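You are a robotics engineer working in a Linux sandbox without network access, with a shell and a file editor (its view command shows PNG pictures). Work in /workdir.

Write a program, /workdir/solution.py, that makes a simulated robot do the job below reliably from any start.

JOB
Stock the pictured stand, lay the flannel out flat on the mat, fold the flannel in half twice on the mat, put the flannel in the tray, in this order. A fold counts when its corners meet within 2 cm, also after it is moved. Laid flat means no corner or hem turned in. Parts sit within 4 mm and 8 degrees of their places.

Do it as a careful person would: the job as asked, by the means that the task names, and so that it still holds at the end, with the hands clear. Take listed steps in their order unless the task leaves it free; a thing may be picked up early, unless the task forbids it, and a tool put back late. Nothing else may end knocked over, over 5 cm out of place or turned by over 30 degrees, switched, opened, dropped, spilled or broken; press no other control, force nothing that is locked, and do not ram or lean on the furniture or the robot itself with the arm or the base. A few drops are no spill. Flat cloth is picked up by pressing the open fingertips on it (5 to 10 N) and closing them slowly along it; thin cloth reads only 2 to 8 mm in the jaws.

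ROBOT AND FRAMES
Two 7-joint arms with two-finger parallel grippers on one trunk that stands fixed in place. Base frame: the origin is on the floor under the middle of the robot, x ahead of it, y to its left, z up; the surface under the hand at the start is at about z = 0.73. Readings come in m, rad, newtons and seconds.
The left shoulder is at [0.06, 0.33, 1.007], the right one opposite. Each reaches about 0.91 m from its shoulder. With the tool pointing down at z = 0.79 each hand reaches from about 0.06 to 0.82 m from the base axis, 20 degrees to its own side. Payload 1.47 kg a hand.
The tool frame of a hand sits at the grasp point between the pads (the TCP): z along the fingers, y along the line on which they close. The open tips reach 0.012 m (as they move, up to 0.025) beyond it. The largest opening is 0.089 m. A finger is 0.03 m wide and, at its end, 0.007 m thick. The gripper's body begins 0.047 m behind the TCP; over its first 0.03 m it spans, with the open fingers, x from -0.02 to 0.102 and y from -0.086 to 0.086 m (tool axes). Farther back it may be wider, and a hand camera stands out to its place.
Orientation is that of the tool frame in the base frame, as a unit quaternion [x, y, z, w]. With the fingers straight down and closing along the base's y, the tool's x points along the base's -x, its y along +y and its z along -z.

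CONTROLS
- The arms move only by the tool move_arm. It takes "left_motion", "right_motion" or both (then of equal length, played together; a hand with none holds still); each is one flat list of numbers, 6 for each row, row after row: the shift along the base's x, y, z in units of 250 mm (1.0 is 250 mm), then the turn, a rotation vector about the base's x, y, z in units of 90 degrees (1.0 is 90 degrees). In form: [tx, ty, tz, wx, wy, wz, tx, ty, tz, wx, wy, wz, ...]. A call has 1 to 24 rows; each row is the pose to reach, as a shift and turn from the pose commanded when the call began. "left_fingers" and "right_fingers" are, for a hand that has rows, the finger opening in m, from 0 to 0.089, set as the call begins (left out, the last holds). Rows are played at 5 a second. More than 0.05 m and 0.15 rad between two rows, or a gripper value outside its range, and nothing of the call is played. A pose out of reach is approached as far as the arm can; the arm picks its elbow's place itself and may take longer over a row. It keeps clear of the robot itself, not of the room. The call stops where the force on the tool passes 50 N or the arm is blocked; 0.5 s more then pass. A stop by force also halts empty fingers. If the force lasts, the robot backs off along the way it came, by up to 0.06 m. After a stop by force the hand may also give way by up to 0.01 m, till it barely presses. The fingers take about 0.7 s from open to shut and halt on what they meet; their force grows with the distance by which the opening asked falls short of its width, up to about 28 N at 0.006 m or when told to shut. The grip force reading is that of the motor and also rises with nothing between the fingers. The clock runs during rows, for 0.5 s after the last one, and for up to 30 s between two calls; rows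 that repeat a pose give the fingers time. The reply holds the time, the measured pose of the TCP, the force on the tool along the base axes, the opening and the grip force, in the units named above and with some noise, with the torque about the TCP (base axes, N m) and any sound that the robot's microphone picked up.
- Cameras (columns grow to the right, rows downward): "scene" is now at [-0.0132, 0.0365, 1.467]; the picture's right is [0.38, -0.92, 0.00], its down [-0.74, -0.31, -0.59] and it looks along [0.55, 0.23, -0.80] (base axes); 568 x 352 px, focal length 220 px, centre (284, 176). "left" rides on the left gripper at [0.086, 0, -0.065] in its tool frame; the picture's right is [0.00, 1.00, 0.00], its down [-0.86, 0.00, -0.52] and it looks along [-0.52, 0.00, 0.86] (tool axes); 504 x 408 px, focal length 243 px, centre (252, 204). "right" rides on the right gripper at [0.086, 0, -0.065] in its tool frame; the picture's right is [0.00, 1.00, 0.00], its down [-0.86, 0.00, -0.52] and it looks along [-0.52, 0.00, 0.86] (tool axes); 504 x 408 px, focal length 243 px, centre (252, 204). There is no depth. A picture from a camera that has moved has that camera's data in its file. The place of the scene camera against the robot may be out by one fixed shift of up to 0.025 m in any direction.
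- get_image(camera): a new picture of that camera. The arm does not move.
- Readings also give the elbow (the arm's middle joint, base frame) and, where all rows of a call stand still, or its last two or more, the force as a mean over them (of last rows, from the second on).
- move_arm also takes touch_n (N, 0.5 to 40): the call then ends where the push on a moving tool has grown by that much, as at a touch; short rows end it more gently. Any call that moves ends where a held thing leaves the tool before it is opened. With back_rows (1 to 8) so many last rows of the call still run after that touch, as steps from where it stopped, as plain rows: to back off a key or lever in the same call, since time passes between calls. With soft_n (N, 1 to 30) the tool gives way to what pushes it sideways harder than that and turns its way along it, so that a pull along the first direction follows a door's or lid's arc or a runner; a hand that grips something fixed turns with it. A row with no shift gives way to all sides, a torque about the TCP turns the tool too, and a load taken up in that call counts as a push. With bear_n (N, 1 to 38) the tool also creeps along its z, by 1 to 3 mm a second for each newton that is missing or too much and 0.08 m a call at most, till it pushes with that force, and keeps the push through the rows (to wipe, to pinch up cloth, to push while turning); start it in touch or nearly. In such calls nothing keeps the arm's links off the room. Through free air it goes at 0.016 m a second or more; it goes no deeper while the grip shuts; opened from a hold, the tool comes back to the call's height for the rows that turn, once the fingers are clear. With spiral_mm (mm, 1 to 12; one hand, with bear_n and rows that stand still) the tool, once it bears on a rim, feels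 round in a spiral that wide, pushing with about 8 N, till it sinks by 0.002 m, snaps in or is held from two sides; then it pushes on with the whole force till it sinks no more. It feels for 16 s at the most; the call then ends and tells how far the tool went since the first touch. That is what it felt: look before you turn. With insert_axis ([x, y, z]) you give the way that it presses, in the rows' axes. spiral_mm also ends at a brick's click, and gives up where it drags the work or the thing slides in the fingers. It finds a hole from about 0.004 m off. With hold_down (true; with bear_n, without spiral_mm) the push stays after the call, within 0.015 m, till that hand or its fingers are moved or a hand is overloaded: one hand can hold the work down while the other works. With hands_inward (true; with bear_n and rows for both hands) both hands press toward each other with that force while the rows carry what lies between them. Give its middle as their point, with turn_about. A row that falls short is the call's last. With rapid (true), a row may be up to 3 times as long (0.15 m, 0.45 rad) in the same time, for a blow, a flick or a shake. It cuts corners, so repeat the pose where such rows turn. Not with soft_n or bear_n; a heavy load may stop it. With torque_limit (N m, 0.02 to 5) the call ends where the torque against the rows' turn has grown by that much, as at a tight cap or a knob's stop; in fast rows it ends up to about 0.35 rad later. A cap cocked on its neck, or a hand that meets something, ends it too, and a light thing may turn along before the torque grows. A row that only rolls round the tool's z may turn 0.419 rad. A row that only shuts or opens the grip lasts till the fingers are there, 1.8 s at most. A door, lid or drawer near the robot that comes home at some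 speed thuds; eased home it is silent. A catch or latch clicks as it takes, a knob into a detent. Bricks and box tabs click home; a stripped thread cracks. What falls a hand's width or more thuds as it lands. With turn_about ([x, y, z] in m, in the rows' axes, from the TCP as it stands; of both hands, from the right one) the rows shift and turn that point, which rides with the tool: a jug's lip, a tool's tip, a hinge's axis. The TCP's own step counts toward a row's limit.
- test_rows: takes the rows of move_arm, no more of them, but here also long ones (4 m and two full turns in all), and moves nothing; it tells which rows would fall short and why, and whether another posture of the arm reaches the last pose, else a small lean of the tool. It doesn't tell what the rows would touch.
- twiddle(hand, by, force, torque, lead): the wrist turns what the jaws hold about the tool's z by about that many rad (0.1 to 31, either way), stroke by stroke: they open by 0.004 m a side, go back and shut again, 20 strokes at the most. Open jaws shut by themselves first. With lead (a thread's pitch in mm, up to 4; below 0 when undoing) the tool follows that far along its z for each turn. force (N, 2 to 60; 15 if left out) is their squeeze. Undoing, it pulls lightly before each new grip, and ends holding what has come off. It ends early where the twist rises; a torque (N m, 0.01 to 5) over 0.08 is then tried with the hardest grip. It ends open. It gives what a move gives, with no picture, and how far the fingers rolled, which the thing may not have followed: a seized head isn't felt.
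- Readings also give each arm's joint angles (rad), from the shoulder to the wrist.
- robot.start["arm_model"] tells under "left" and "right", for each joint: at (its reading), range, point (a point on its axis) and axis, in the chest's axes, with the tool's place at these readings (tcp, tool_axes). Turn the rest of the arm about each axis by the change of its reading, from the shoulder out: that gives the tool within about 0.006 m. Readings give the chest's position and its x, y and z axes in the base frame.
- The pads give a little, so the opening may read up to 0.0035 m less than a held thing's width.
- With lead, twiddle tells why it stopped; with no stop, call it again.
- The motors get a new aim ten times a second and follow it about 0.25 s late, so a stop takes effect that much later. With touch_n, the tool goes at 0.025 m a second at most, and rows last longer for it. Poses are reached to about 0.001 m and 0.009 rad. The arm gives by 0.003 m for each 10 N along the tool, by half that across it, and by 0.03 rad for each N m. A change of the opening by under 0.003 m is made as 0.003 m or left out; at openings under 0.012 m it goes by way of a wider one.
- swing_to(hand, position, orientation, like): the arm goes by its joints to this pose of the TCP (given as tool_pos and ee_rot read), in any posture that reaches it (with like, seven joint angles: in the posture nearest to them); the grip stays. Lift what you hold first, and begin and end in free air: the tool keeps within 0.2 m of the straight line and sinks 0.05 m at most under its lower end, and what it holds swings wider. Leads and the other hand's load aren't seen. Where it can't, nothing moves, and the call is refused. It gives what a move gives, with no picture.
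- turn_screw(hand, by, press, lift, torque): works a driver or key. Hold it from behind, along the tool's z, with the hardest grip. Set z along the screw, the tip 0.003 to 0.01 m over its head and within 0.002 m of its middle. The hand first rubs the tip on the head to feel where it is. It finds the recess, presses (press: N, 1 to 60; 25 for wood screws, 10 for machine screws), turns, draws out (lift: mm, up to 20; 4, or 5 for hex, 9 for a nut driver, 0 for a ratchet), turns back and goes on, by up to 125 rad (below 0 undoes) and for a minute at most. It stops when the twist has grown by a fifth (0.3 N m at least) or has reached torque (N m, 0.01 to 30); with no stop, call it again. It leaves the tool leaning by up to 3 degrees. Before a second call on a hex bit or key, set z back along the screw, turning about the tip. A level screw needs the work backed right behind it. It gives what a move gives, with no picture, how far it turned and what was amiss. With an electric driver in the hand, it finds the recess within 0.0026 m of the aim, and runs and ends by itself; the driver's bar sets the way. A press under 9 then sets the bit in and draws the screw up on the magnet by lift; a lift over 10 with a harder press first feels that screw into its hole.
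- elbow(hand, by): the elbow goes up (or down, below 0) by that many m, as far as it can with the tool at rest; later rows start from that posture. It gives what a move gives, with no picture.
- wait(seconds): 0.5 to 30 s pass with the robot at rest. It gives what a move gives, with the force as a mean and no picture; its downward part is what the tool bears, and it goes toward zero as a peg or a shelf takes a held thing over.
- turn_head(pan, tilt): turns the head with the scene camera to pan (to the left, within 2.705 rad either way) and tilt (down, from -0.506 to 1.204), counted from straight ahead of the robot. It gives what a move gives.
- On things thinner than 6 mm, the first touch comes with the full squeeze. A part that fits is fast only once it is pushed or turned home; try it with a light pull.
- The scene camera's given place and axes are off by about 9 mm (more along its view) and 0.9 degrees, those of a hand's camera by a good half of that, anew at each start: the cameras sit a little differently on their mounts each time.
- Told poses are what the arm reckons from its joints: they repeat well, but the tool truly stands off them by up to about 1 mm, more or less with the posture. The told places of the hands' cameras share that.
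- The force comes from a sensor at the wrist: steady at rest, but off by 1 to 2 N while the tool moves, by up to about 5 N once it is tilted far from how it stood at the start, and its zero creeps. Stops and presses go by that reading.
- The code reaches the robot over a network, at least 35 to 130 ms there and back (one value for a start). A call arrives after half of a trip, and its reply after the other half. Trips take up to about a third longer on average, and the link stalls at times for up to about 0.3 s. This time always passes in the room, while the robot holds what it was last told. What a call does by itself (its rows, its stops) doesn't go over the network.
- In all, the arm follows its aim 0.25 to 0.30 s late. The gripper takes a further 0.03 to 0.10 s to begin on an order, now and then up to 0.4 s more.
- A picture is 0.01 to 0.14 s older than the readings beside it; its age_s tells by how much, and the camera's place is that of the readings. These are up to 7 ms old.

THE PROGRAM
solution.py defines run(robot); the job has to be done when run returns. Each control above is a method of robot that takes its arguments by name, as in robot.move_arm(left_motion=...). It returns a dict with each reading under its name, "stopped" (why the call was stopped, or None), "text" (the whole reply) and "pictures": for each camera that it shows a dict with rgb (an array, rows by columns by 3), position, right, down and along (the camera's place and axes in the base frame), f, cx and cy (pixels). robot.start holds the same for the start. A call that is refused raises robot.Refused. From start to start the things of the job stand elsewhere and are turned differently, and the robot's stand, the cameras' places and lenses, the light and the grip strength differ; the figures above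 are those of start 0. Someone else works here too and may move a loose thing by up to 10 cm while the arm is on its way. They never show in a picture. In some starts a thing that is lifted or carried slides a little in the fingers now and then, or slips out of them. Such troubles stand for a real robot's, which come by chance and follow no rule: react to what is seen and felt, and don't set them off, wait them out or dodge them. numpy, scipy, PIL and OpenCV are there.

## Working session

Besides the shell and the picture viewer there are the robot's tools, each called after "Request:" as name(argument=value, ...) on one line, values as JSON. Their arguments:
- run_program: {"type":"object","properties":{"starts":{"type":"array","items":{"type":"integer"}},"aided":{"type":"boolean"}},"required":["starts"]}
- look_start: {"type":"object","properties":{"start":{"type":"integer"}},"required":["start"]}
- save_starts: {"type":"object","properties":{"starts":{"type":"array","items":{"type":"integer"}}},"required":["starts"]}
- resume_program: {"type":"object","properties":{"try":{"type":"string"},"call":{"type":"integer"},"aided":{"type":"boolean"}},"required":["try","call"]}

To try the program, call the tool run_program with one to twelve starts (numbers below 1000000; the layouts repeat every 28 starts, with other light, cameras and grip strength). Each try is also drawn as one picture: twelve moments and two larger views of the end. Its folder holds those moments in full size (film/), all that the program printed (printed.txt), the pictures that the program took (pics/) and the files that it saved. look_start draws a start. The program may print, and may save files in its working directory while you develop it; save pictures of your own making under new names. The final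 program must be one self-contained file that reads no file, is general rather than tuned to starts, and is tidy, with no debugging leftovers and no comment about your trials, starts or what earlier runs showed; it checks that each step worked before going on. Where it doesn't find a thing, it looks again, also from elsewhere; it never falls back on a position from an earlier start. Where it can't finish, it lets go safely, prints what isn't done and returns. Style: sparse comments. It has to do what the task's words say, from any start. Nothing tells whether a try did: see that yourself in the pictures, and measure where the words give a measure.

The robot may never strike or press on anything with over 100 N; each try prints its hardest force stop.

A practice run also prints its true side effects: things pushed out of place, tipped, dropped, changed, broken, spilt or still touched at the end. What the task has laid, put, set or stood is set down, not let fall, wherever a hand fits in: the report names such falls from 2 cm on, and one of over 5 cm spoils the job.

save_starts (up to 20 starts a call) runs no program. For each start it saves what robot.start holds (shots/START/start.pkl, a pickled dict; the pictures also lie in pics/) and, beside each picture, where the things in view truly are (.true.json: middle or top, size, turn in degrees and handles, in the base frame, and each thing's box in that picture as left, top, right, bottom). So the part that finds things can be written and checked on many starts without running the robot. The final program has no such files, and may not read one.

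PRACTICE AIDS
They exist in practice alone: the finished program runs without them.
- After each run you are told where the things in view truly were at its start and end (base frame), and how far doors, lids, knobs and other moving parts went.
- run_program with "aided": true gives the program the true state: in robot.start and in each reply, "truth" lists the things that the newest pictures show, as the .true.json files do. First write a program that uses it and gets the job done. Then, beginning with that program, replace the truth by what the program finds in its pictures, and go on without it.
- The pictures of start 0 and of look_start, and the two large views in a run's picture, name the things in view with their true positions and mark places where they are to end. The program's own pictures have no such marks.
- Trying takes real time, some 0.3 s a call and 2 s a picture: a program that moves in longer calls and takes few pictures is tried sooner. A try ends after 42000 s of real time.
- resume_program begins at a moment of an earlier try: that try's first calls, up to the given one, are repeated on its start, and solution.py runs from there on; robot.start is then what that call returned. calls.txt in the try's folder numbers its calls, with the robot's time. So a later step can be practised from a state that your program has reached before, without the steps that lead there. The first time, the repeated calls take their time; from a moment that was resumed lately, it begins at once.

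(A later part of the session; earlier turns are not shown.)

```bash
cd /workdir && cat src/40_outline.py src/45_room.py src/90_main.py dev/exp_c11.py dev/t_mock11.py dev/devtools.py
```

```text
# ---------------------------------------------------------------- seeing the flannel

Tip = namedtuple("Tip", "p index angle ways")


def purple(view):
    """Above 0 where a pixel has the flannel's colour, or the pinkish white to which glare bleaches it."""
    _, red, green = view.tones.transpose(2, 0, 1)
    glare = view.smooth[..., ::2].min(2)
    pale = (glare > 245) & (glare > view.smooth[..., 1] + 4)
    bleached = pale | ndimage.binary_dilation(ndimage.binary_opening(pale, iterations=2), iterations=12, mask=glare > 245)
    return np.where(bleached, 0.2, np.minimum(red - green - 0.4, 3 * np.minimum(-green - 0.1, red + 0.03)))


def crossing(first, second):
    """Where the lines through two runs of points cross."""
    normals = [np.linalg.svd(points - points.mean(0))[2][1] for points in (first, second)]
    return np.linalg.lstsq(normals, [normal @ points.mean(0) for normal, points in zip(normals, (first, second))], rcond=None)[0]


class Outline:
    """The flannel's outline on the table as one picture shows it, counter-clockwise."""
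    STEP = 0.002

    def __init__(self, view, middle, size, height):
        self.view, self.plan = view, Plan(middle, size, 0.0012, TABLE + height)
        image, seen = self.plan.draw(view, purple(view))
        labels, count = ndimage.label(ndimage.binary_opening((image > 0) & seen, iterations=1))
        sizes = np.bincount(labels.ravel(), minlength=2)[1:]
        self.mask = ndimage.binary_fill_holes(labels == np.argmax(sizes) + 1)
        self.area, self.tips = self.mask.sum() * self.plan.cell ** 2, []
        self.found = self.whole = self.area > 0.0008
        if self.found:
            self.trace(cv2.distanceTransform(np.pad(seen[1:-1, 1:-1], 1).astype(np.uint8), cv2.DIST_L2, 3) * self.plan.cell)

    def trace(self, margin):
        pixels = max(cv2.findContours(self.mask.astype(np.uint8), cv2.RETR_EXTERNAL, cv2.CHAIN_APPROX_NONE)[0], key=len)[:, 0]
        points = ndimage.gaussian_filter1d(self.plan.place(pixels), 1.0, axis=0, mode="wrap")
        points = points if cv2.contourArea(points.astype(np.float32), True) > 0 else points[::-1]
        run = vec(0, np.cumsum(norm(np.roll(points, -1, 0) - points)))
        self.points = np.column_stack([np.interp(np.arange(0, run[-1], self.STEP), run, vec(column, column[0])) for column in points.T])
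        self.inside = self.plan.places[self.mask][::7]
        self.middle = self.inside.mean(0)
        open_view = sample(margin, self.plan.pixel(self.points)[None])[0] > 0.005
        self.whole, self.seen = open_view.all(), open_view
        ahead, behind = (np.roll(self.points, -k, 0) - self.points for k in (14, -14))
        angles = (angle_of(behind.T) - angle_of(ahead.T)) % (2 * PI)
        sharpest = (angles == ndimage.minimum_filter1d(angles, 15, mode="wrap")) & ndimage.minimum_filter1d(open_view, 15, mode="wrap")
        self.tips = [self.tip_at(index, angles[index]) for index in np.flatnonzero(sharpest & (angles < 2.5))]

    def tip_at(self, index, angle):
        legs = {side: self.points[(index + side * np.arange(3, 18)) % len(self.points)] for side in (1, -1)}
        p, sharp = self.points[index], crossing(*legs.values())
        p = sharp if norm(sharp - p) < 0.005 else p
        return Tip(p, index, angle, {side: unit(leg[6:].mean(0) - p) for side, leg in legs.items()})

    def covers(self, place):
        return sample(self.mask.astype(np.uint8), self.plan.pixel(place)[None, None])[0, 0] > 0

    @cached_property
    def box(self):
        """The corners of the smallest rectangle round the outline: near left, near right, far right, far left."""
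        corners = cv2.boxPoints(cv2.minAreaRect(self.points.astype(np.float32))).astype(float)
        corners = corners[np.argsort(angle_of((corners - self.middle).T))]
        return np.roll(corners, -np.argmax([unit(corners[k] - corners[(k + 1) % 4]) @ heading(1.4) for k in range(4)]), 0)

    @cached_property
    def corners(self):
        return np.array([self.tip_at(np.argmin(norm(self.points - corner)), PI / 2).p for corner in self.box])

    @property
    def size(self):
        """The width and the length of that rectangle, as the robot faces it."""
        return norm(self.box[1:3] - self.box[:2])

    def unevenness(self):
        """By how much the outline falls short of the flat flannel's, in m."""
        sides, diagonals = norm(np.roll(self.corners, -1, 0) - self.corners), norm(self.corners[:2] - self.corners[2:])
        return max(SIDE - sides.min(), 1.414 * SIDE - diagonals.mean(), SIDE - self.area / SIDE)

    def beside(self, side, shares):
        """The points of the outline at these shares of the way along a side: 0 near, 1 right, 2 far, 3 left."""
        start, end = self.box[side % 4], self.box[(side + 1) % 4]
        return self.points[[np.argmin(norm(self.points - start - share * (end - start))) for share in shares]]

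    @cached_property
    def frame(self):
        """Where the lines of the four sides cross."""
        sides = [self.beside(side, np.linspace(0.1, 0.9, 25)) for side in range(4)]
        return np.array([crossing(sides[k - 1], sides[k]) for k in range(4)])

    def shear(self):
        """By how much the right side is ahead of the left one, either way."""
        return np.ptp(norm(self.frame[:2] - self.frame[2:])) / 1.414

    def bluntness(self):
        """How much is missing of each corner."""
        return np.array([((corner - self.points) @ unit(corner - self.middle)).min() for corner in self.frame])

    def midline(self, side):
        """The points of a side and of the opposite one that lie halfway between the other two."""
        shares = np.linspace(0.08, 0.24, 9)
        inner = np.array([(self.beside(side + 1, run) + self.beside(side + 3, 1 - run)).mean(0) / 2 for run in (shares, 1 - shares)])
        way = unit(inner[1] - inner[0])
        return np.array([inner[0] + way * ((self.beside(side + k, (0.45, 0.5, 0.55)).mean(0) - inner[0]) @ way) for k in (0, 2)])

    def crease_ends(self):
        """The ends of the near side, left and right; stray corners further back do not shift them."""
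        near, shares = self.beside(0, np.linspace(0.1, 0.9, 25)), np.linspace(0.1, 0.35, 12)
        along = np.linalg.svd(near - near.mean(0))[2][0]
        return np.array([near.mean(0) + along * ((side.mean(0) - near.mean(0)) @ along) for side in (self.beside(3, 1 - shares), self.beside(1, shares))])

    def curl(self, corner, view):
        """About how high a corner stands: by that much it seems to stick out in a low view from over the cloth."""
        low = Outline(view, corner, 0.34, self.plan.z - TABLE)
        points = low.points[low.seen] if low.found else np.zeros((0, 2))
        beyond = np.array([-cv2.pointPolygonTest(self.points.astype(np.float32), tuple(point), True) for point in points])
        tip, hems = beyond[norm(points - corner) < 0.035], beyond[np.abs(norm(points - corner) - 0.09) < 0.03]
        return tip.max() - np.median(hems) if len(tip) and len(hems) else 0.0

    def is_folded(self, width, length, leeway):
        """Whether it is a rectangle of this size; layers that do not meet make it larger and leave its corners empty."""
        excess = self.size - [width, length] - 0.002
        return bool((np.abs(excess) < 0.0095 + leeway).all() and self.area > (0.962 - 4 * leeway) * self.size.prod())

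    def open_side(self):
        """The ends of the side at which a strip or a packet unfolds; none if it is neither."""
        return self.box[1:3] if self.is_folded(SIDE / 2, SIDE, 0.035) else self.box[2:] if self.is_folded(SIDE / 2, SIDE / 2, 0.025) else []

    def outermost(self, place, way):
        """The point of the outline near a place that sticks out most along a way."""
        offsets = self.points - place
        return self.points[np.argmax(offsets @ way - 8 * norm(offsets) ** 2)]

    def unmoved(self, views):
        """Whether new pictures show each side of the outline where it was."""
        ahead = np.roll(self.points, -4, 0) - np.roll(self.points, 4, 0)
        inward = 0.008 * left_of(ahead.T).T / norm(ahead)[:, None]
        seen, agrees = np.zeros((2, len(ahead)), bool)
        for view in views:
            inner, outer = (view.project(np.insert(self.points + side * inward, 2, self.plan.z, 1)) for side in (1, -1))
            shown = view.shows(inner) & view.shows(outer)
            seen |= shown
            agrees |= shown & (sample(purple(view), inner[None])[0] > 0) & (sample(purple(view), outer[None])[0] < 0)
        sides = [seen & (inward @ unit(a - b) > 0.006) for a, b in zip(self.box, np.roll(self.box, 1, 0))]
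        dbg("unmoved", [(side.sum(), agrees[side].sum()) for side in sides])
        return all(agrees[side].mean() > 0.4 for side in sides if side.sum() > 20)

    def tip_near(self, place, into):
        """The nearest tip from which the cloth lies the way into; None if there is none."""
        tips = [tip for tip in self.tips if norm(tip.p - place) < 0.03 and tip.angle < 2.2 and unit(tip.ways[1] + tip.ways[-1]) @ unit(into) > 0.6]
        return min(tips, key=lambda tip: norm(tip.p - place)).p if tips else None

    def hems(self):
        """Pairs of tips that may be the two ends of a hem, the likeliest first, each with a cost."""
        found, count, spread = [], len(self.points), rises(self.area / SIDE ** 2, 0.35, 0.7)
        for a, b in itertools.permutations(self.tips, 2):
            length = norm(b.p - a.p)
            if (b.index - a.index) % count < 0.55 * count and 0.1 < length < SIDE + 0.02:
                outside = np.mean((self.inside - a.p) @ left_of(unit(b.p - a.p)) < -0.004)
                blunt = sum(2 * rises(tip.angle, 1.7, 2.5) + 0.8 * abs(tip.angle - 0.6 - spread) for tip in (a, b))
                found.append((blunt + 14 * outside + abs(SIDE - length) * (4 + 14 * spread) + 25 * max(0, 0.16 - length), a, b))
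        return sorted(found, key=lambda hem: hem[0])


# ---------------------------------------------------------------- making room on the mat

def footprint(thing):
    return thing.point(grid(np.linspace(-1, 1, 9), np.linspace(-1, 1, 9), [0]) * thing.shape.size / 2)


def shifted(thing, shift, turn):
    return Thing(thing.shape, thing.p + vec(shift, 0), turned(turn) * thing.rot)


def tray_heading(tray):
    """The one of the tray's two ways along which the wrists can lay the flannel in."""
    return wrap(tray.yaw, -0.25, PI / 2)


class Clearer:
    """Slides the tray and the leaflet off the mat, by less than would put them out of place."""
    MOST_SHIFT = 0.042

    def __init__(self, bench):
        self.bench, self.rig = bench, bench.rig

    def find_tray(self):
        bench, place = self.bench, self.bench[TRAY].p
        for attempt in range(4):
            views = [bench.view_of("right", place, 0.33 + 0.03 * attempt, yaw - attempt, 0.15) for yaw in (-1.6, -0.5)[:1 + (attempt > 0)]]
            tray = find_level(TRAY, views, place, np.arange(0, PI / 2, 0.04))
            dbg("tray", tray.score, against_truth(tray))
            if tray.score > 0.4 and norm(tray.p - place) < 0.04:
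                return bench.note(tray)
            place = tray.p if tray.score > 0.3 else place
        return bench[TRAY]

    def check_leaflet(self, goal):
        bench, front = self.bench, goal.point([-0.12, 0, 0])[:2]
        bench.park("right")
        leaflet = find_leaflet([bench.view_of("left", front + [0, y], 0.34, -PI / 2, 0.1) for y in (-0.08, 0.08)], goal)
        dbg("leaflet", leaflet.score, against_truth(leaflet), leaflet.p, leaflet.yaw, "goal", goal.p, goal.yaw)
        if leaflet.score > 0.2:
            bench.note(leaflet)

    def tray_goal(self, tray):
        """Where the tray is least in the way and well turned; None if it is good enough where it is."""
        def cost(place):
            hull = footprint(place)
            crowding = max(0, self.bench[MAT].inset(hull).max()) + max(0, 0.01 - self.bench[LEAFLET].distance(hull).min())
            return crowding + 0.2 * max(0, abs(tray_heading(place) + 0.25) - 0.4)

        goals = [(shifted(tray, (0, -shift), turn), 0.1 * shift + 0.01 * abs(turn))
                 for shift, turn in grid(np.linspace(0, self.MOST_SHIFT, 5), np.linspace(-0.4, 0.4, 17))]
        goal = min(goals, key=lambda option: cost(option[0]) + option[1])[0]
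        return goal if cost(goal) < cost(tray) - 0.012 else None

    def slide_tray(self, tray, goal):
        """Takes the tray by its rim and slides it."""
        rig, bench, options = self.rig, self.bench, []
        for side, flip in grid(np.arange(4) * PI / 2, (-PI / 2, PI / 2)):
            rim = vec(heading(side) * (TRAY.size[0] / 2 - 0.003), -0.001)
            yaw = wrap(tray.yaw + side + flip, azimuth("right", tray.point(rim)) - PI)
            poses = [Pose.by_point(place.point(rim), yaw + wrap(place.yaw - tray.yaw)) for place in (tray, goal)]
            if all(within_reach("right", pose) and bench.hand_room(pose, 0.04, 0, skip=[TRAY]) > 0 for pose in poses):
                options.append((heading(tray.yaw + side) @ [0.3, 1] + 0.1 * abs(yaw - rig.aim["right"].yaw), poses))
        if not options:
            return
        start, end = min(options, key=lambda option: option[0])[1]
        if not bench.travel("right", start.moved(0.04 * UP), fingers=0.035):
            return
        seen = fit(tray, [rig.look("right")], (6, 4, 3, 2), LEVEL)
        dbg("tray again", seen.score, seen.p - tray.p, "goal", goal.p - tray.p, goal.yaw - tray.yaw)
        if seen.score > 0.3 and norm(seen.p - tray.p) < 0.008 and rig.go("right", start, step=0.005, rest=1, touch_n=6):
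            rig.stay("right", 2, fingers=0.014)
            rig.stay("right", 2, fingers=0)
            dbg("tray grip", rig.gap("right"), rig.force("right"))
            if rig.gap("right") > 0.001:
                rig.go("right", end, step=0.004, rest=2, touch_n=15)
            dbg("tray slid", rig.gap("right"), rig.force("right"), rig.pose("right").p - end.p)
            rig.stay("right", 3, fingers=0.03)
        rig.go("right", rig.pose("right").moved(0.05 * UP), step=0.02, rest=1)

    def pusher(self, hand, start, end):
        """Poses before and after a push on the leaflet's front in which only the fingertips touch it."""
        bench, way = self.bench, heading(self.bench[LEAFLET].yaw)
        body = hand_points(0.0, 0.0)[hand_points(0.0, 0.0)[:, 2] < -0.03]
        for lean, turn in sorted(grid((0.2, 0.35, 0.5), np.arange(-1.6, 1.7, 0.4)), key=lambda pair: pair[0] + 0.2 * abs(pair[1])):
            yaw = wrap(angle_of(way) + turn, azimuth(hand, start) - PI)
            tips = vec(way, 0) * (0.015 * abs(np.cos(turn)) + 0.007 * abs(np.sin(turn)))
            before, touching, after = (Pose.by_point(place - tips, yaw, lean * way) for place in (start - vec(0.02 * way, 0), start, end))
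            if within_reach(hand, before) and within_reach(hand, after) and bench.room(touching.point(body)) > 0:
                return before, after
        return None

    def push_leaflet(self):
        """Pushes the leaflet back with the fingertips of both hands, low on its front; the end that juts out is pushed further."""
        rig, bench, leaflet = self.rig, self.bench, self.bench[LEAFLET]
        if bench[MAT].inset(footprint(leaflet)).max() < 0.003:
            return
        for lever in (0.18, 0.155, 0.13):
            turn = np.clip(-leaflet.yaw, -0.75 * lever, 0.75 * lever)
            goal = shifted(leaflet, 0.04 * heading(leaflet.yaw + turn / 2), turn)
            sides = (lever, -0.13) if turn < 0 else (0.13, -lever)
            pushes = {hand: self.pusher(hand, leaflet.point([-0.0855, side, -0.1025]), goal.point([-0.08, side, -0.1025]))
                      for hand, side in zip(HANDS, sides)}
            if all(pushes.values()):
                break
        dbg("pushes", [push and (push[0].p, push[0].yaw, push[0].lean) for push in pushes.values()])
        if all(pushes.values()) and all(bench.travel(hand, pushes[hand][0], fingers=0) for hand in HANDS):
            rig.move({hand: [pushes[hand][1]] for hand in HANDS}, step=0.004, rest=1, touch_n=18)
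            dbg("pushed", rig.now["stopped"], rig.force("left"), rig.force("right"))
            rig.move({hand: [rig.aim[hand].moved([-0.03, 0, 0.08])] for hand in HANDS}, step=0.02)
            self.check_leaflet(goal)

    def run(self):
        self.bench.park("left")
        for _ in range(2):
            tray = self.find_tray()
            goal = self.tray_goal(tray)
            if goal is None:
                break
            self.slide_tray(tray, goal)
            after = self.find_tray()
            if norm(after.p - tray.p) > 0.004 or abs(wrap(after.yaw - tray.yaw, 0, PI / 2)) > 0.05:
                break
        self.push_leaflet()


# ---------------------------------------------------------------- the job

def run(robot):
    bench = Bench(Rig(robot))
    try:
        bench.survey()
    except Exception as trouble:
        print(f"Neither the stand nor the flannel is done: {trouble}.")
        return
    for worker, undone in ((Stocker(bench), "The stand is not fully stocked"), (Folder(bench), "The flannel is not folded and in the tray")):
        try:
            worker.run()
        except Exception as trouble:
            print(f"{undone}: {trouble}.")
            dbg(__import__("traceback").format_exc()[-900:])
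            bench.bumps = 0
            with contextlib.suppress(Trouble, robot.Refused):
                worker.let_go()
    with contextlib.suppress(Trouble, robot.Refused):
        for hand in HANDS:
            bench.park(hand)

_run = run
CAP = {'t': 1400}
class Capped(Spy):
    def __getattr__(s, name):
        if s.last['t'] > CAP['t']: raise Trouble('time cap')
        return Spy.__getattr__(s, name)
_survey = Bench.survey
def _told(bench):
    _survey(bench)
    print(errors(bench), '\nwall', bench.wall - bench[MAT].p[1], bench.rig.mount)
Bench.survey = _told
_stock = Stocker.run
def _stocked(self):
    try:
        _stock(self); print('STOCKED'); builtins.print('stocked t=%.0f' % self.rig.now['t'])
    except Exception as e:
        builtins.print('STOCK FAILED', repr(e)); raise
    finally:
        CAP['t'] = self.rig.now['t'] + 850
Stocker.run = _stocked

def true_state():
    t = TRUTH.get('flannel'); c = np.array(t['own_corners'])
    worst = 1000 * max(norm(a - b) for a in c for b in c)
    pairs = sorted(1000 * norm(c[i] - c[j]) for i in range(4) for j in range(i))[:2]
    return t, c, worst, pairs
LINE, BASE = [], {}
def mm(v): return ','.join('%d' % round(1000 * x) for x in v)
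SHORT = {'lay the flannel out flat': 'flat', 'fold the flannel once': 'fold1', 'fold the flannel again': 'fold2', "bring the flannel's corners together": 'tight', 'put the flannel in the tray': 'stow'}
def dbg(*a):
    print(*a)
    if a[0] == 'pinch': LINE.append('g' + ','.join('%.1f' % (1000 * g) for g in a[3]))
    elif str(a[0]).startswith('choose'): LINE.append(a[0][7:10] + ('' if not a[1] else ''.join(p[-1][1:2] for p in a[1])))
    elif str(a[0]).startswith('curl'): LINE.append('c' + a[0][5:])
    elif str(a[0]).startswith('depth'): LINE.append('d' + a[0][6:])
    elif a[0] == 'spot' and a[-1]: LINE.append('TOP')
    elif str(a[0]).startswith('outline'): BASE['size'] = mm(a[1]) + ' f' + a[3][6:]
    elif str(a[0]).startswith('flat '): LINE.append('u%s/s%s/b%d,%d' % (*a[0].split()[1:], a[1][:2].max(), a[1][2:].max()))
    elif a[0] == 'STEP':
        name = SHORT[a[1]]
        if not TRUTH.get('flannel'):
            builtins.print(name, ' '.join(LINE), BASE['size'], '>%d' % a[3], a[4], flush=True); LINE.clear(); return
        t, c, worst, pairs = true_state()
        if name == 'flat': BASE['order'] = [int(np.argmax(c @ w)) for w in ([1, 1, 0], [-1, 1, 0], [-1, -1, 0], [1, -1, 0])]
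        o = BASE['order']; c = c[o]
        text = ('A%.0f x%s y%s' % (worst, mm(c[:, 0] - c[1, 0]), mm(c[:, 1] - c[1, 1])) if worst < 90 else
                'P%.0f,%.0f far%s near%s' % (*pairs, mm((c[0] - c[1])[:2]), mm((c[3] - c[2])[:2])) if pairs[1] < 60 else ''.join(map(str, o)) + ' o%.2f' % t['lies_open'])
        builtins.print(name, ' '.join(LINE), BASE['size'] * (name != 'flat'), text, 'z' + mm(c[:, 2] - TABLE), '>%d' % a[3], a[4], flush=True)
        LINE.clear()
_look = dbg_look
def dbg_look(folder, tag, hands=None):
    if not TRUTH or tag == 'hang' or tag == 'shut' and folder.rig.gap('right') > 0.02: return
    if tag == 'down' or tag == 'shut' and (true_state()[3][1] > 60 or hands == ['left']): return
    _look(folder, tag, hands if tag == 'arc' else ['right'])
    if tag == 'high' and true_state()[2] < 90:
        LINE.append('hang' + mm(folder.tips('right')[2] - true_state()[1][BASE['order'], 2]))
def run(robot):
    spy = Capped(robot)
    _run(spy)
    builtins.print('end t=%.0f' % spy.last['t'])
# variants
VARIANT = START % 2
PUSH, DIE, LOW = ((0.003, 0.012, 0.008), (0.005, 0.010, 0.007))[VARIANT]
builtins.print('variant', PUSH, DIE, LOW)
def _skip(self): CAP['t'] = self.rig.now['t'] + 850
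Stocker.run = _skip
import sys; sys.path.insert(0,'/workdir/dev')
from t_mock import *
G=Folder.spot.__globals__
G.update(START=392,TRUTH={'flannel':{'own_corners':np.random.rand(4,3)*.01,'lies_open':1,'top_z':0}},builtins=builtins,errors=None)
exec(open('/workdir/dev/'+sys.argv[2]).read().replace('class Capped(Spy)','class Capped').replace('_run = run',''),G)
f,m=folder_on(int(sys.argv[1])); mat=f.bench[MAT].p[:2]
def go(name,poly,label,fn=None):
    m.poly=poly; f.place=poly.mean(0); o=f.look(); t=m.t; c=time.time(); m.log=[]
    r=fn(f,o) if fn else getattr(f,name)(o); f.let_go(); G['dbg']('STEP',list(G['SHORT'])[label],'->',1,'t'); builtins.print('   ', name,r,'%.0f s, %.1f cpu'%(m.t-t,time.time()-c))
go('is_flat',Box(mat,0,.335,.335).box,0)
f.curled=[mat+[.167,.167]]
go('spread',Box(mat,0,.335,.33).box,0)
go('first_fold',Box(mat,0,.335,.335).box,1)
go('second_fold',Box(mat,0,.335,.17).box,2)
go('tighten',Box(mat-[.05,.05],0,.17,.17).box,3); builtins.print(mat-.05, m.log[-8:])
go('stow',Box(mat-[.05,.05],0,.17,.17).box,4)
f.passes=0
go('spread',Box(mat-[.05,.05],0,.17,.17).box,0)
go('spread',Box(f.bench[TRAY].p[:2],tray_heading(f.bench[TRAY]),.17,.17).box,0)
f.passes=0
go('spread',Box(mat,0,.335,.17).box,0)
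builtins.print('--- loop')
shapes=[Box(mat,0.3,.2,.2).box,Box(mat,0,.335,.3).box,Box(mat,0,.335,.17).box,Box(mat,0,.335,.335).box,Box(mat,0,.335,.17).box,Box(mat-[.05,.05],0,.17,.17).box,Box(mat-[.05,.05],0,.2,.17).box,
        Box(mat,0,.335,.17).box,Box(mat,0,.335,.335).box,Box(mat,0,.335,.17).box,Box(mat-[.05,.05],0,.17,.17).box,Box(mat-[.05,.05],0,.17,.17).box,Box(f.bench[TRAY].p[:2],tray_heading(f.bench[TRAY]),.17,.17).box]
f,m=folder_on(int(sys.argv[1])); look=Folder.look
def nxt(self,*a):
    m.poly=shapes.pop(0); self.place=m.poly.mean(0); return look(self,*a)
Folder.look=nxt; Clearer.run=lambda s:0
try: f.run()
except IndexError: builtins.print('shapes used up')
# ---- development only
import builtins, os, pickle, time
np.set_printoptions(precision=4, suppress=True, linewidth=200)
START = int(os.getcwd().split('start')[-1].split('_')[0]) if 'start' in os.getcwd() else 0
_log = open('log.txt', 'w') if 'runs' in os.getcwd() else None
def print(*a):
    builtins.print(*a, file=_log, flush=True)
TRUTH = {}
class Spy:
    """Logs calls and saves pictures."""
    STD = ('tool_pos', 'ee_rot', 'wrist_force', 'moment', 'finger_gap', 'finger_force', 'joint angles', 'elbow:', 'mean force', 'joints allow', 'chest', 'head pan', 'stops so far')
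    def __init__(s, robot):
        s.r = robot; s.start = robot.start; s.Refused = robot.Refused; s.n = 0; s.last = robot.start; s.calls = open('trace.txt', 'w')
        TRUTH.update({t['name']: t for t in robot.start.get('truth', [])})
    def __getattr__(s, name):
        def call(**k):
            import sys
            f = sys._getframe(1); chain = []
            while f and len(chain) < 6:
                if f.f_code.co_name not in ('play', 'move', 'go', 'stay', 'look', '<module>', '<dictcomp>', '<listcomp>'): chain.append(f.f_code.co_name)
                if f.f_code.co_name == 'run': break
                f = f.f_back
            r = getattr(s.r, name)(**k); s.n += 1
            TRUTH.update({t['name']: t for t in r.get('truth', [])})
            extra = [l for l in r['text'].split('\n') if not l.startswith('t:') and not any(x in l[:32] for x in s.STD) and l != 'taken']
            if name == 'get_image':
                p = r['pictures'][k['camera']]
                pickle.dump({**p, 'truth': {t['name']: t for t in r.get('truth', [])}, 'state': {a: b for a, b in s.last.items() if a not in ('pictures', 'truth', 'text')}, 'by': chain}, open('p%03d_%s_%s.pkl' % (s.n, k['camera'], chain[0]), 'wb'))
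                line = k['camera']
            elif 't' in r:
                s.last = r
                line = 't=%.1f ' % r['t'] + str({a: b for a, b in k.items() if 'motion' not in a})
                for h in HANDS:
                    if h + '_motion' in k or k.get('hand') == h:
                        line += ' | %s %s F%s g%s/%s J%s' % (h[0], r[h + '_tool_pos'], r.get(h + '_mean force', r[h + '_wrist_force']), r[h + '_finger_gap'], r[h + '_finger_force'], np.round(r[h + '_joint angles'], 1).tolist())
            else: line = ''
            s.calls.write('%d %s %s %s %s\n' % (s.n, '<'.join(chain[:3]), name, line, extra or '')); s.calls.flush()
            if name != 'test_rows' and any(('out of reach' in l or 'passed its limit' in l or 'blocked' in l) for l in extra): print('!!', s.n, chain[:2], str(extra)[:200])
            return r
        return call

NAMES = {'stand': 'polishing stand', 'tin': 'wax tin', 'lid': 'wax tin lid', 'block': 'buffing block', 'rouge': 'rouge bar', 'board': 'polishing board'}
def against_truth(t):
    T = TRUTH.get(NAMES.get(t.shape.name, t.shape.name))
    if not T: return ''
    return '[%s t%.1f/%d%s]' % (((t.p - T.get('centre', T.get('top'))) * 1000).round(1), np.degrees(t.tilt), T.get('tilt', 0),
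                                '' if t.shape.form == 'disc' else ' y%.1f' % wrap(np.degrees(t.yaw) - T['yaw'], 0, 90))
def errors(bench):
    return '\n'.join('%s %.2f %s' % (s.name, t.score, against_truth(t)) for s, t in bench.things.items())
def cloth_truth():
    t = TRUTH.get('flannel')
    if not t: return ''
    c = np.array(t['own_corners']); worst = 1000 * max(norm(a - b) for a in c for b in c)
    pairs = sorted(1000 * norm(c[i] - c[j]) for i in range(4) for j in range(i))[:2]
    return 'open %s top %s %s own %s' % (t['lies_open'], t['top_z'], 'ALL %.0f' % worst if worst < 90 else 'PAIRS %.0f %.0f' % tuple(pairs) if pairs[1] < 60 else '', ' '.join('%d,%d,%d' % tuple(np.round((np.array(c) - [0, 0, .73]) * 1000)) for c in t['own_corners']))
dbg = print
def dbg_look(folder, tag, hands=None):
    if not TRUTH: return
    def call():
        for h in (hands or sorted(folder.holding) or HANDS): folder.rig.look(h)
    call.__code__ = call.__code__.replace(co_name='dbg' + tag)
    call()
    print(tag, cloth_truth(), [folder.rig.pose(h).point([0, 0, .0255]) for h in sorted(folder.holding)], [folder.rig.gap(h) for h in sorted(folder.holding)])
def corner_truth(p):
    t = TRUTH.get('flannel')
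    if not t: return ''
    c = np.array(t['own_corners']); k = np.argmin(norm(c[:, :2] - p))
    return 'c%d%s' % (k, np.round((c[k] - vec(p, TABLE)) * 1000).astype(int).tolist())
```

```bash
cd /workdir && diff dev/src_v10/50_cloth.py src/50_cloth.py | head -300
```

```text
7,14c7,16
< # top: the cloth's height.
< Bite = namedtuple("Bite", "depth overlap gap gathered drift tilt press rise top")
< HEM = Bite(0.034, 0.012, 0.044, 0.012, 0.016, 0.02, 6, 0, 0.002)
< SHEET = Bite(0.018, 0.012, 0.048, 0.022, 0, 0, 6, 0.006, 0.002)
< CREASE = Bite(0.018, 0.01, 0.052, 0.026, 0, 0, 8, 0.0075, 0.004)
< LAYERS = Bite(0.026, 0.017, 0.05, 0.01, 0, 0, 0, 0, 0.004)
< PACKET = Bite(0.036, 0.012, 0.048, 0.012, 0.018, 0.04, 7, 0, 0.007)
< STOWED = PACKET._replace(gap=0.042, drift=0.015)
---
> # top: the cloth's height. least: what the shut jaws read with all layers in them. hang: how far the cloth hangs from them.
> # sweep: how far it is stroked flat when let go.
> Bite = namedtuple("Bite", "depth overlap gap gathered drift tilt press rise top least hang sweep")
> HEM = Bite(0.034, 0.012, 0.044, 0.012, 0.016, 0.02, 6, 0, 0.002, 0.0015, 0.301, 0.06)
> TOP_LAYER = HEM._replace(gap=0.04, drift=0, tilt=0, press=5, top=0.004)
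> SHEET = Bite(0.018, 0.012, 0.048, 0.022, 0, 0, 6, 0.006, 0.002, 0.0018, 0.1495, 0)
> CREASE = Bite(0.018, 0.01, 0.052, 0.026, 0, 0, 8, 0.0075, 0.004, 0.003, 0.1495, 0)
> LAYERS = Bite(0.026, 0.017, 0.05, 0.01, 0, 0, 0, 0, 0.004, 0.0032, 0.1415, 0)
> PACKET = Bite(0.038, 0.012, 0.046, 0.035, 0.019, 0.04, 3, 0, 0.007, 0.003, 0.141, 0)
> PUSH, DIE, LOW = 0.003, 0.012, 0.008
49c51,52
<     return [(length + run_up, length + 0.04), (length + run_up, length + 0.006), (length - 0.025, length - 0.019),
---
>     room = min(1.0, run_up / 0.08)
>     return [(length + run_up, length + 0.04), (length + run_up, length + 0.006 * room), (length - 0.025, length - 0.011 - 0.008 * room),
153c156
<         """Closes the pressed fingers step by step and lifts a little. Returns whether each hand has caught cloth."""
---
>         """Closes the pressed fingers step by step. Returns whether each hand has caught cloth."""
161,163c164,171
<         if bearing:
<             if bite.rise:
<                 rig.move({hand: [rig.aim[hand].moved(bite.rise * UP)] for hand in hands}, rest=1)
---
>         if bearing and bite.rise:
>             rig.move({hand: [rig.aim[hand].moved(bite.rise * UP)] for hand in hands}, rest=1)
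>         return self.shut(pinches, bearing)
> 
>     def shut(self, pinches, ready):
>         """Shuts the fingers if they are ready and lifts a little. Returns whether each hand has caught cloth."""
>         rig, hands = self.rig, [pinch.hand for pinch in pinches]
>         if ready:
168,169c176,177
<         dbg("pinch", bearing, hands, [rig.gap(hand) for hand in hands])
<         self.holding.update((pinch.hand, pinch) for pinch in pinches if bearing and 0.0015 <= rig.gap(pinch.hand) < 0.016)
---
>         dbg("pinch", ready, hands, [rig.gap(hand) for hand in hands])
>         self.holding.update((pinch.hand, pinch) for pinch in pinches if ready and HEM.least <= rig.gap(pinch.hand) < 0.016)
173c181
<             rig.stay([pinch.hand for pinch in empty], 3, fingers=bite.gap)
---
>             rig.stay([pinch.hand for pinch in empty], 3, fingers=empty[0].bite.gap)
175a184,187
>     def full(self):
>         """Whether each hand has a full ridge of cloth; one that jams the jaws loses its inner layers."""
>         return all(pinch.bite.least < self.rig.gap(hand) < 0.0095 for hand, pinch in self.holding.items())
> 
202,203c214,227
<         """Pinches with the hovering hands at once. Returns whether each has a full ridge of cloth; one that jams the jaws loses its inner layers."""
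<         return self.close(pinches, self.press(pinches)) and all(0.0018 < self.rig.gap(pinch.hand) < 0.0095 for pinch in pinches)
---
>         """Pinches with the hovering hands at once. Returns whether each holds the cloth well."""
>         return self.close(pinches, self.press(pinches)) and self.full()
> 
>     def take_packet(self, pinches):
>         """Pinches a packet at its crease. The outer fingers stand the crease up as they close and rise; the nearly shut
>         fingers then sink round it, which nests the outer layer on the inner one."""
>         bite, ready = pinches[0].bite, self.press(pinches)
>         rising = [(DIE + share * (bite.gathered - DIE), rise * bite.depth) for share, rise in ((0.74, 0.35), (0.43, 0.52), (0, 0.57))]
>         for gap, height in [(bite.gathered, 0.005)] + rising + [(DIE, LOW)]:
>             poses = {pinch.hand: [pinch.pose(self.bench.support(pinch.held) + height).moved(vec(pinch.inward * (bite.gap - gap) / 2, 0))]
>                      for pinch in pinches}
>             ready = ready and self.rig.move(poses, fingers=gap, rest=1)
>             dbg_look(self, "arc", HANDS)
>         return self.shut(pinches, ready) and self.full()
226c250
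<         return self.holds() and 0.0032 < rig.gap(hand) < 0.009
---
>         return self.holds() and self.full()
228,229c252,253
<     def take_both(self, pair, outline):
<         """Pinches with both hands, if the flannel still lies as outlined. Returns whether both hold it."""
---
>     def poise(self, pair, outline):
>         """Brings both hands over their pinches. Returns whether the flannel still lies there as outlined."""
231,235c255,264
<         if not (self.hover(pair["right"]) and self.hover(pair["left"]) and outline.unmoved([self.rig.look(hand) for hand in HANDS])):
<             return False
<         if pair["right"].bite is LAYERS:
<             return self.take_together([pair["left"]]) and self.take_layers(pair["left"], pair["right"])
<         return self.take_together(list(pair.values()))
---
>         return self.hover(pair["right"]) and self.hover(pair["left"]) and outline.unmoved([self.rig.look(hand) for hand in HANDS])
> 
>     def take_both(self, pair):
>         """Pinches with both poised hands. Returns whether both hold the cloth well."""
>         if pair["right"].bite is SHEET:
>             return self.take_together(list(pair.values()))
>         if pair["right"].bite is not LAYERS:
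>             return self.take_packet(list(pair.values()))
>         self.touched = self.take_together([pair["left"]])
>         return self.touched and self.take_layers(pair["left"], pair["right"])
286c315
<             self.release(way, 0.03 * (not cramped and all(pinch.bite.top < PACKET.top for pinch in pinches.values())))
---
>             self.release(way, 0 if cramped else min(pinch.bite.sweep for pinch in pinches.values()) / 2)
292c321
<     MOST_STEPS = 28
---
>     MOST_STEPS = 40
297,298c326,327
<         self.repeats, self.doubts, self.leeway = 0, 0, 0.0
<         self.peeled = False
---
>         self.passes, self.repeats, self.stalls, self.leeway = 0, 0, 0, 0.0
>         self.doubled, self.snagged, self.curled = False, False, []
322,324d350
<     def in_tray(self, outline):
<         return self.bench[TRAY].inset(outline.middle)[0] > 0
< 
345,347c371,373
<     @staticmethod
<     def pinches(hand, tip, side):
<         """Ways of pinching a tip: a flat one across the hem that leaves it on that side, a rolled one across its point."""
---
>     def pinches(self, hand, tip, side):
>         """Ways of pinching a tip: a flat one across the hem that leaves it on that side, a rolled one across its point.
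>         Of doubled cloth only the top layer is taken, so that it falls open."""
355c381,382
<             yield flat._replace(offset=offset, cost=cost).with_bite(drift=HEM.drift * (share < 0.5))
---
>             pinch = flat._replace(offset=offset, cost=cost).with_bite(drift=HEM.drift * (share < 0.5))
>             yield pinch._replace(offset=pinch.held - tip.p, bite=TOP_LAYER) if self.doubled and rolled < 0.25 else pinch
360c387
<         facing, length = angle_of(-spot.way), SIDE - HEM.depth
---
>         facing, length = angle_of(-spot.way), HEM.hang
385c412
<             return all(any(norm(tip.p - end) < 0.045 for end in ends) for tip in tips)
---
>             return all(any(norm(tip.p - end) < (0.07 if outline.area > 0.8 * SIDE ** 2 else 0.045) for end in ends) for tip in tips)
387,388c414,416
<         # Taking the edge just laid again only helps a flannel that is nearly open; an open one gains by being turned over.
<         again = np.interp(outline.area / SIDE ** 2, (0.84, 0.88, 0.94, 0.97), (3, -1, -1, 2.5)) + 1.5 * self.repeats
---
>         # Taking the edge just laid again only helps a flannel that is nearly open and was held cleanly. An open one gains by
>         # being turned over, as it is when the right hand comes first; a curled corner that is left alone then faces the mat.
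>         again = 3 + self.repeats if self.snagged or self.repeats else np.interp(outline.area / SIDE ** 2, (0.84, 0.88, 0.94, 0.97), (3, -1, -1, 2.5))
395c423
<             cost += 0.3 * turn
---
>             cost += 0.3 * turn - 1.5 * (first == "right" and bool(self.curled) and not (joins(self.curled, a) or joins(self.curled, b)))
431a460
>         self.snagged = self.doubled or max(self.rig.gap(hand) for hand in HANDS) > 0.0034
437c466
<             self.release(spot.way, HEM.depth + 0.026)
---
>             self.release(spot.way, HEM.sweep)
459,469d487
<     def peel(self, outline, spot):
<         """Lifts only the top of a packet, near its open far side, so that it falls open. Returns whether the hands took it."""
<         along = unit(outline.box[2] - outline.box[3])
<         options = {hand: [Pinch.across(hand, mark - 0.04 * left_of(along), side * along, -left_of(along), SHEET, flip) for flip in (0, PI)]
<                    for hand, mark, side in zip(HANDS, outline.box[:1:-1], (1, -1))}
<         pair = self.best_pair(options, lambda pair: self.laying(pair, spot, SIDE / 2), -spot.way, 8)[1]
<         dbg("peel", pair and [(p.mark, round(p.yaw, 2)) for p in pair.values()])
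<         if pair and self.take_both(pair, outline):
<             self.lay(pair, spot)
<         return self.touched
< 
472,473c490
<         if self.in_tray(outline) and self.is_loose_packet(outline) and (self.even_out(outline) or self.touched):
<             return False
---
>         self.doubled = bool(self.laid_edge) and outline.area < 0.62 * SIDE ** 2 and self.passes % 3 < 2
475,478c492
<         dbg("spot", spot.middle - self.bench[MAT].p[:2], spot)
<         self.peeled = self.laid_edge and not self.peeled and outline.is_folded(SIDE / 2, SIDE / 2, 0.035) and self.peel(outline, spot)
<         if self.peeled:
<             return True
---
>         dbg("spot", spot.middle - self.bench[MAT].p[:2], spot, self.doubled)
483a498
>         self.passes, self.curled = self.passes + 1, []
488,492c503
<         def curl(index, yaw):
<             height = outline.curl(outline.corners[index], self.bench.view_of("left", outline.corners[index], 0.13, yaw, 1.0))
<             dbg("curl %.1f" % (1000 * height), corner_truth(outline.corners[index]))
<             return height
< 
---
>         slack = 0.0007 * max(0, self.passes - 4)
494c505
<         if max(outline.unevenness() - 0.011, outline.bluntness().max() - 0.0095) > self.leeway:
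---
>         if outline.unevenness() > 0.012 + 1.2 * slack or outline.bluntness().max() > 0.0105 + 0.3 * slack or outline.shear() > 0.009 + slack:
498,501c509,515
<         limit = 0.0065 + 0.0015 * self.doubts
<         even = 0.8 * outline.shear() < limit and curl(2, -1.0) < limit and curl(3, 1.0 - 2 * PI) < limit
<         self.doubts = 0 if even else self.doubts + 1
<         return even
---
>         for corner, yaw, limit in zip(outline.corners[2:], (-1.0, 1.0 - 2 * PI), (0.008, 0.0075)):
>             height = outline.curl(corner, self.bench.view_of("left", corner, 0.13, yaw, 1.0))
>             dbg("curl %.1f" % (1000 * height), corner_truth(corner))
>             if height > limit + slack:
>                 self.curled = [corner]
>                 return False
>         return True
512c526
<             length = SIDE / 2 - pinch.bite.depth + pinch.bite.drift
---
>             length = pinch.bite.hang
519a534,541
>     @staticmethod
>     def at_ends(marks, bites):
>         """Each hand's ways of pinching its end of the line between two marks."""
>         along = unit(marks[1] - marks[0])
>         return {hand: [Pinch.across(hand, mark, side * along, left_of(along), bite, flip, inset)
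>                        for flip, inset in grid((0, PI), (0, 0.017, 0.034, 0.05) if bite is SHEET else [0])]
>                 for hand, mark, bite, side in zip(HANDS, marks, bites, (1, -1))}
> 
522,526c544
<         along = unit(marks[1] - marks[0])
<         options = {hand: [Pinch.across(hand, mark, side * along, left_of(along), bite, flip, inset)
<                           for flip, inset in grid((0, PI), (0, 0.017, 0.034, 0.05) if bite is SHEET else [0])]
<                    for hand, mark, bite, side in zip(HANDS, marks, bites, (1, -1))}
<         cost, pair = self.best_pair(options, lambda pair: self.moving(pair, spot), spot.way, 12)
---
>         cost, pair = self.best_pair(self.at_ends(marks, bites), lambda pair: self.moving(pair, spot), spot.way, 12)
528c546
<         if not (pair and self.take_both(pair, outline)):
---
>         if not (pair and self.poise(pair, outline) and self.take_both(pair)):
533,535d550
<     def take_packet(self, outline, spot):
<         return self.take_up(outline, outline.crease_ends(), [STOWED if self.in_tray(outline) else PACKET] * 2, spot)
< 
559,560c574,581
<     def even_out(self, outline):
<         """Hangs the packet from its crease and lays it down again, which draws the slack out of its layers."""
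---
>     def packet_bites(self, outline):
>         """The bites for a packet: the deeper, the further its outer layer stands off the inner one; after a miss, with more push."""
>         depth = np.clip(outline.size[1] - 0.136, 0.035, 0.055)
>         dbg("depth %.0f" % (1000 * depth))
>         return [PACKET._replace(depth=depth, gap=depth + 0.008, gathered=depth - PUSH - 0.004 * self.stalls, drift=depth / 2)] * 2
> 
>     def tighten(self, outline):
>         """Takes the packet up by its crease and lays it down again, which evens its layers."""
562c583
<         return self.take_packet(outline, spot) and self.lay_down(spot)
---
>         return self.take_up(outline, outline.crease_ends(), self.packet_bites(outline), spot) and self.lay_down(spot)
567c588,589
<             return Spot(tray.p[:2], -heading(tray_heading(tray)), 0.08)
---
>             way = -heading(tray_heading(tray))
>             return Spot(tray.p[:2] - 0.008 * way, way, 0.08)
570c592
<         if not self.take_packet(outline, spot_in(tray)):
---
>         if not self.take_up(outline, outline.crease_ends(), self.packet_bites(outline), spot_in(tray)):
582c604
<         return outline.is_folded(SIDE / 2, SIDE / 2, self.leeway)
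---
>         return outline.is_folded(SIDE / 2, SIDE / 2, self.leeway + 0.004)
591,592c613
<         inside = tray.score > 0.3 and tray.inset(outline.points).min() > 0.003
<         return inside and outline.is_folded(SIDE / 2, SIDE / 2, self.leeway + 0.001)
---
>         return tray.score > 0.3 and tray.inset(outline.points).min() > 0.003 and self.is_packet(outline)
605,606c626,627
<                  Step(self.even_out, self.is_packet, self.is_loose_packet, 0.28, PACKET.top, "bring the flannel's corners together"),
<                  Step(self.stow, self.is_stowed, self.is_loose_packet, 0.3, PACKET.top, "put the flannel in the tray")]
---
>                  Step(self.tighten, self.is_packet, self.is_loose_packet, 0.28, PACKET.top, "bring the flannel's corners together"),
>                  Step(self.stow, self.is_stowed, self.is_packet, 0.3, PACKET.top, "put the flannel in the tray")]
609,611c630,632
<         done, stalls, outline = 0, 0, self.look()
<         for count in range(self.MOST_STEPS):
<             step, self.touched, self.leeway = steps[done], False, 0.0003 * max(0, count - 8)
---
>         done, outline = 0, self.look()
>         for _ in range(self.MOST_STEPS):
>             step, self.touched = steps[done], False
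616,620c637,641
<                 done, stalls = done + 1, 0
<             elif done and stalls < 2 and step.repeatable(outline):
<                 stalls += 1
<             else:
<                 done = 0
---
>                 done, self.stalls = done + 1, 0
>             elif done and self.stalls < 2 and step.repeatable(outline):
>                 self.stalls += 1
>             elif done:
>                 done, self.stalls, self.passes, self.leeway = 0, 0, 0, self.leeway + 0.001
```

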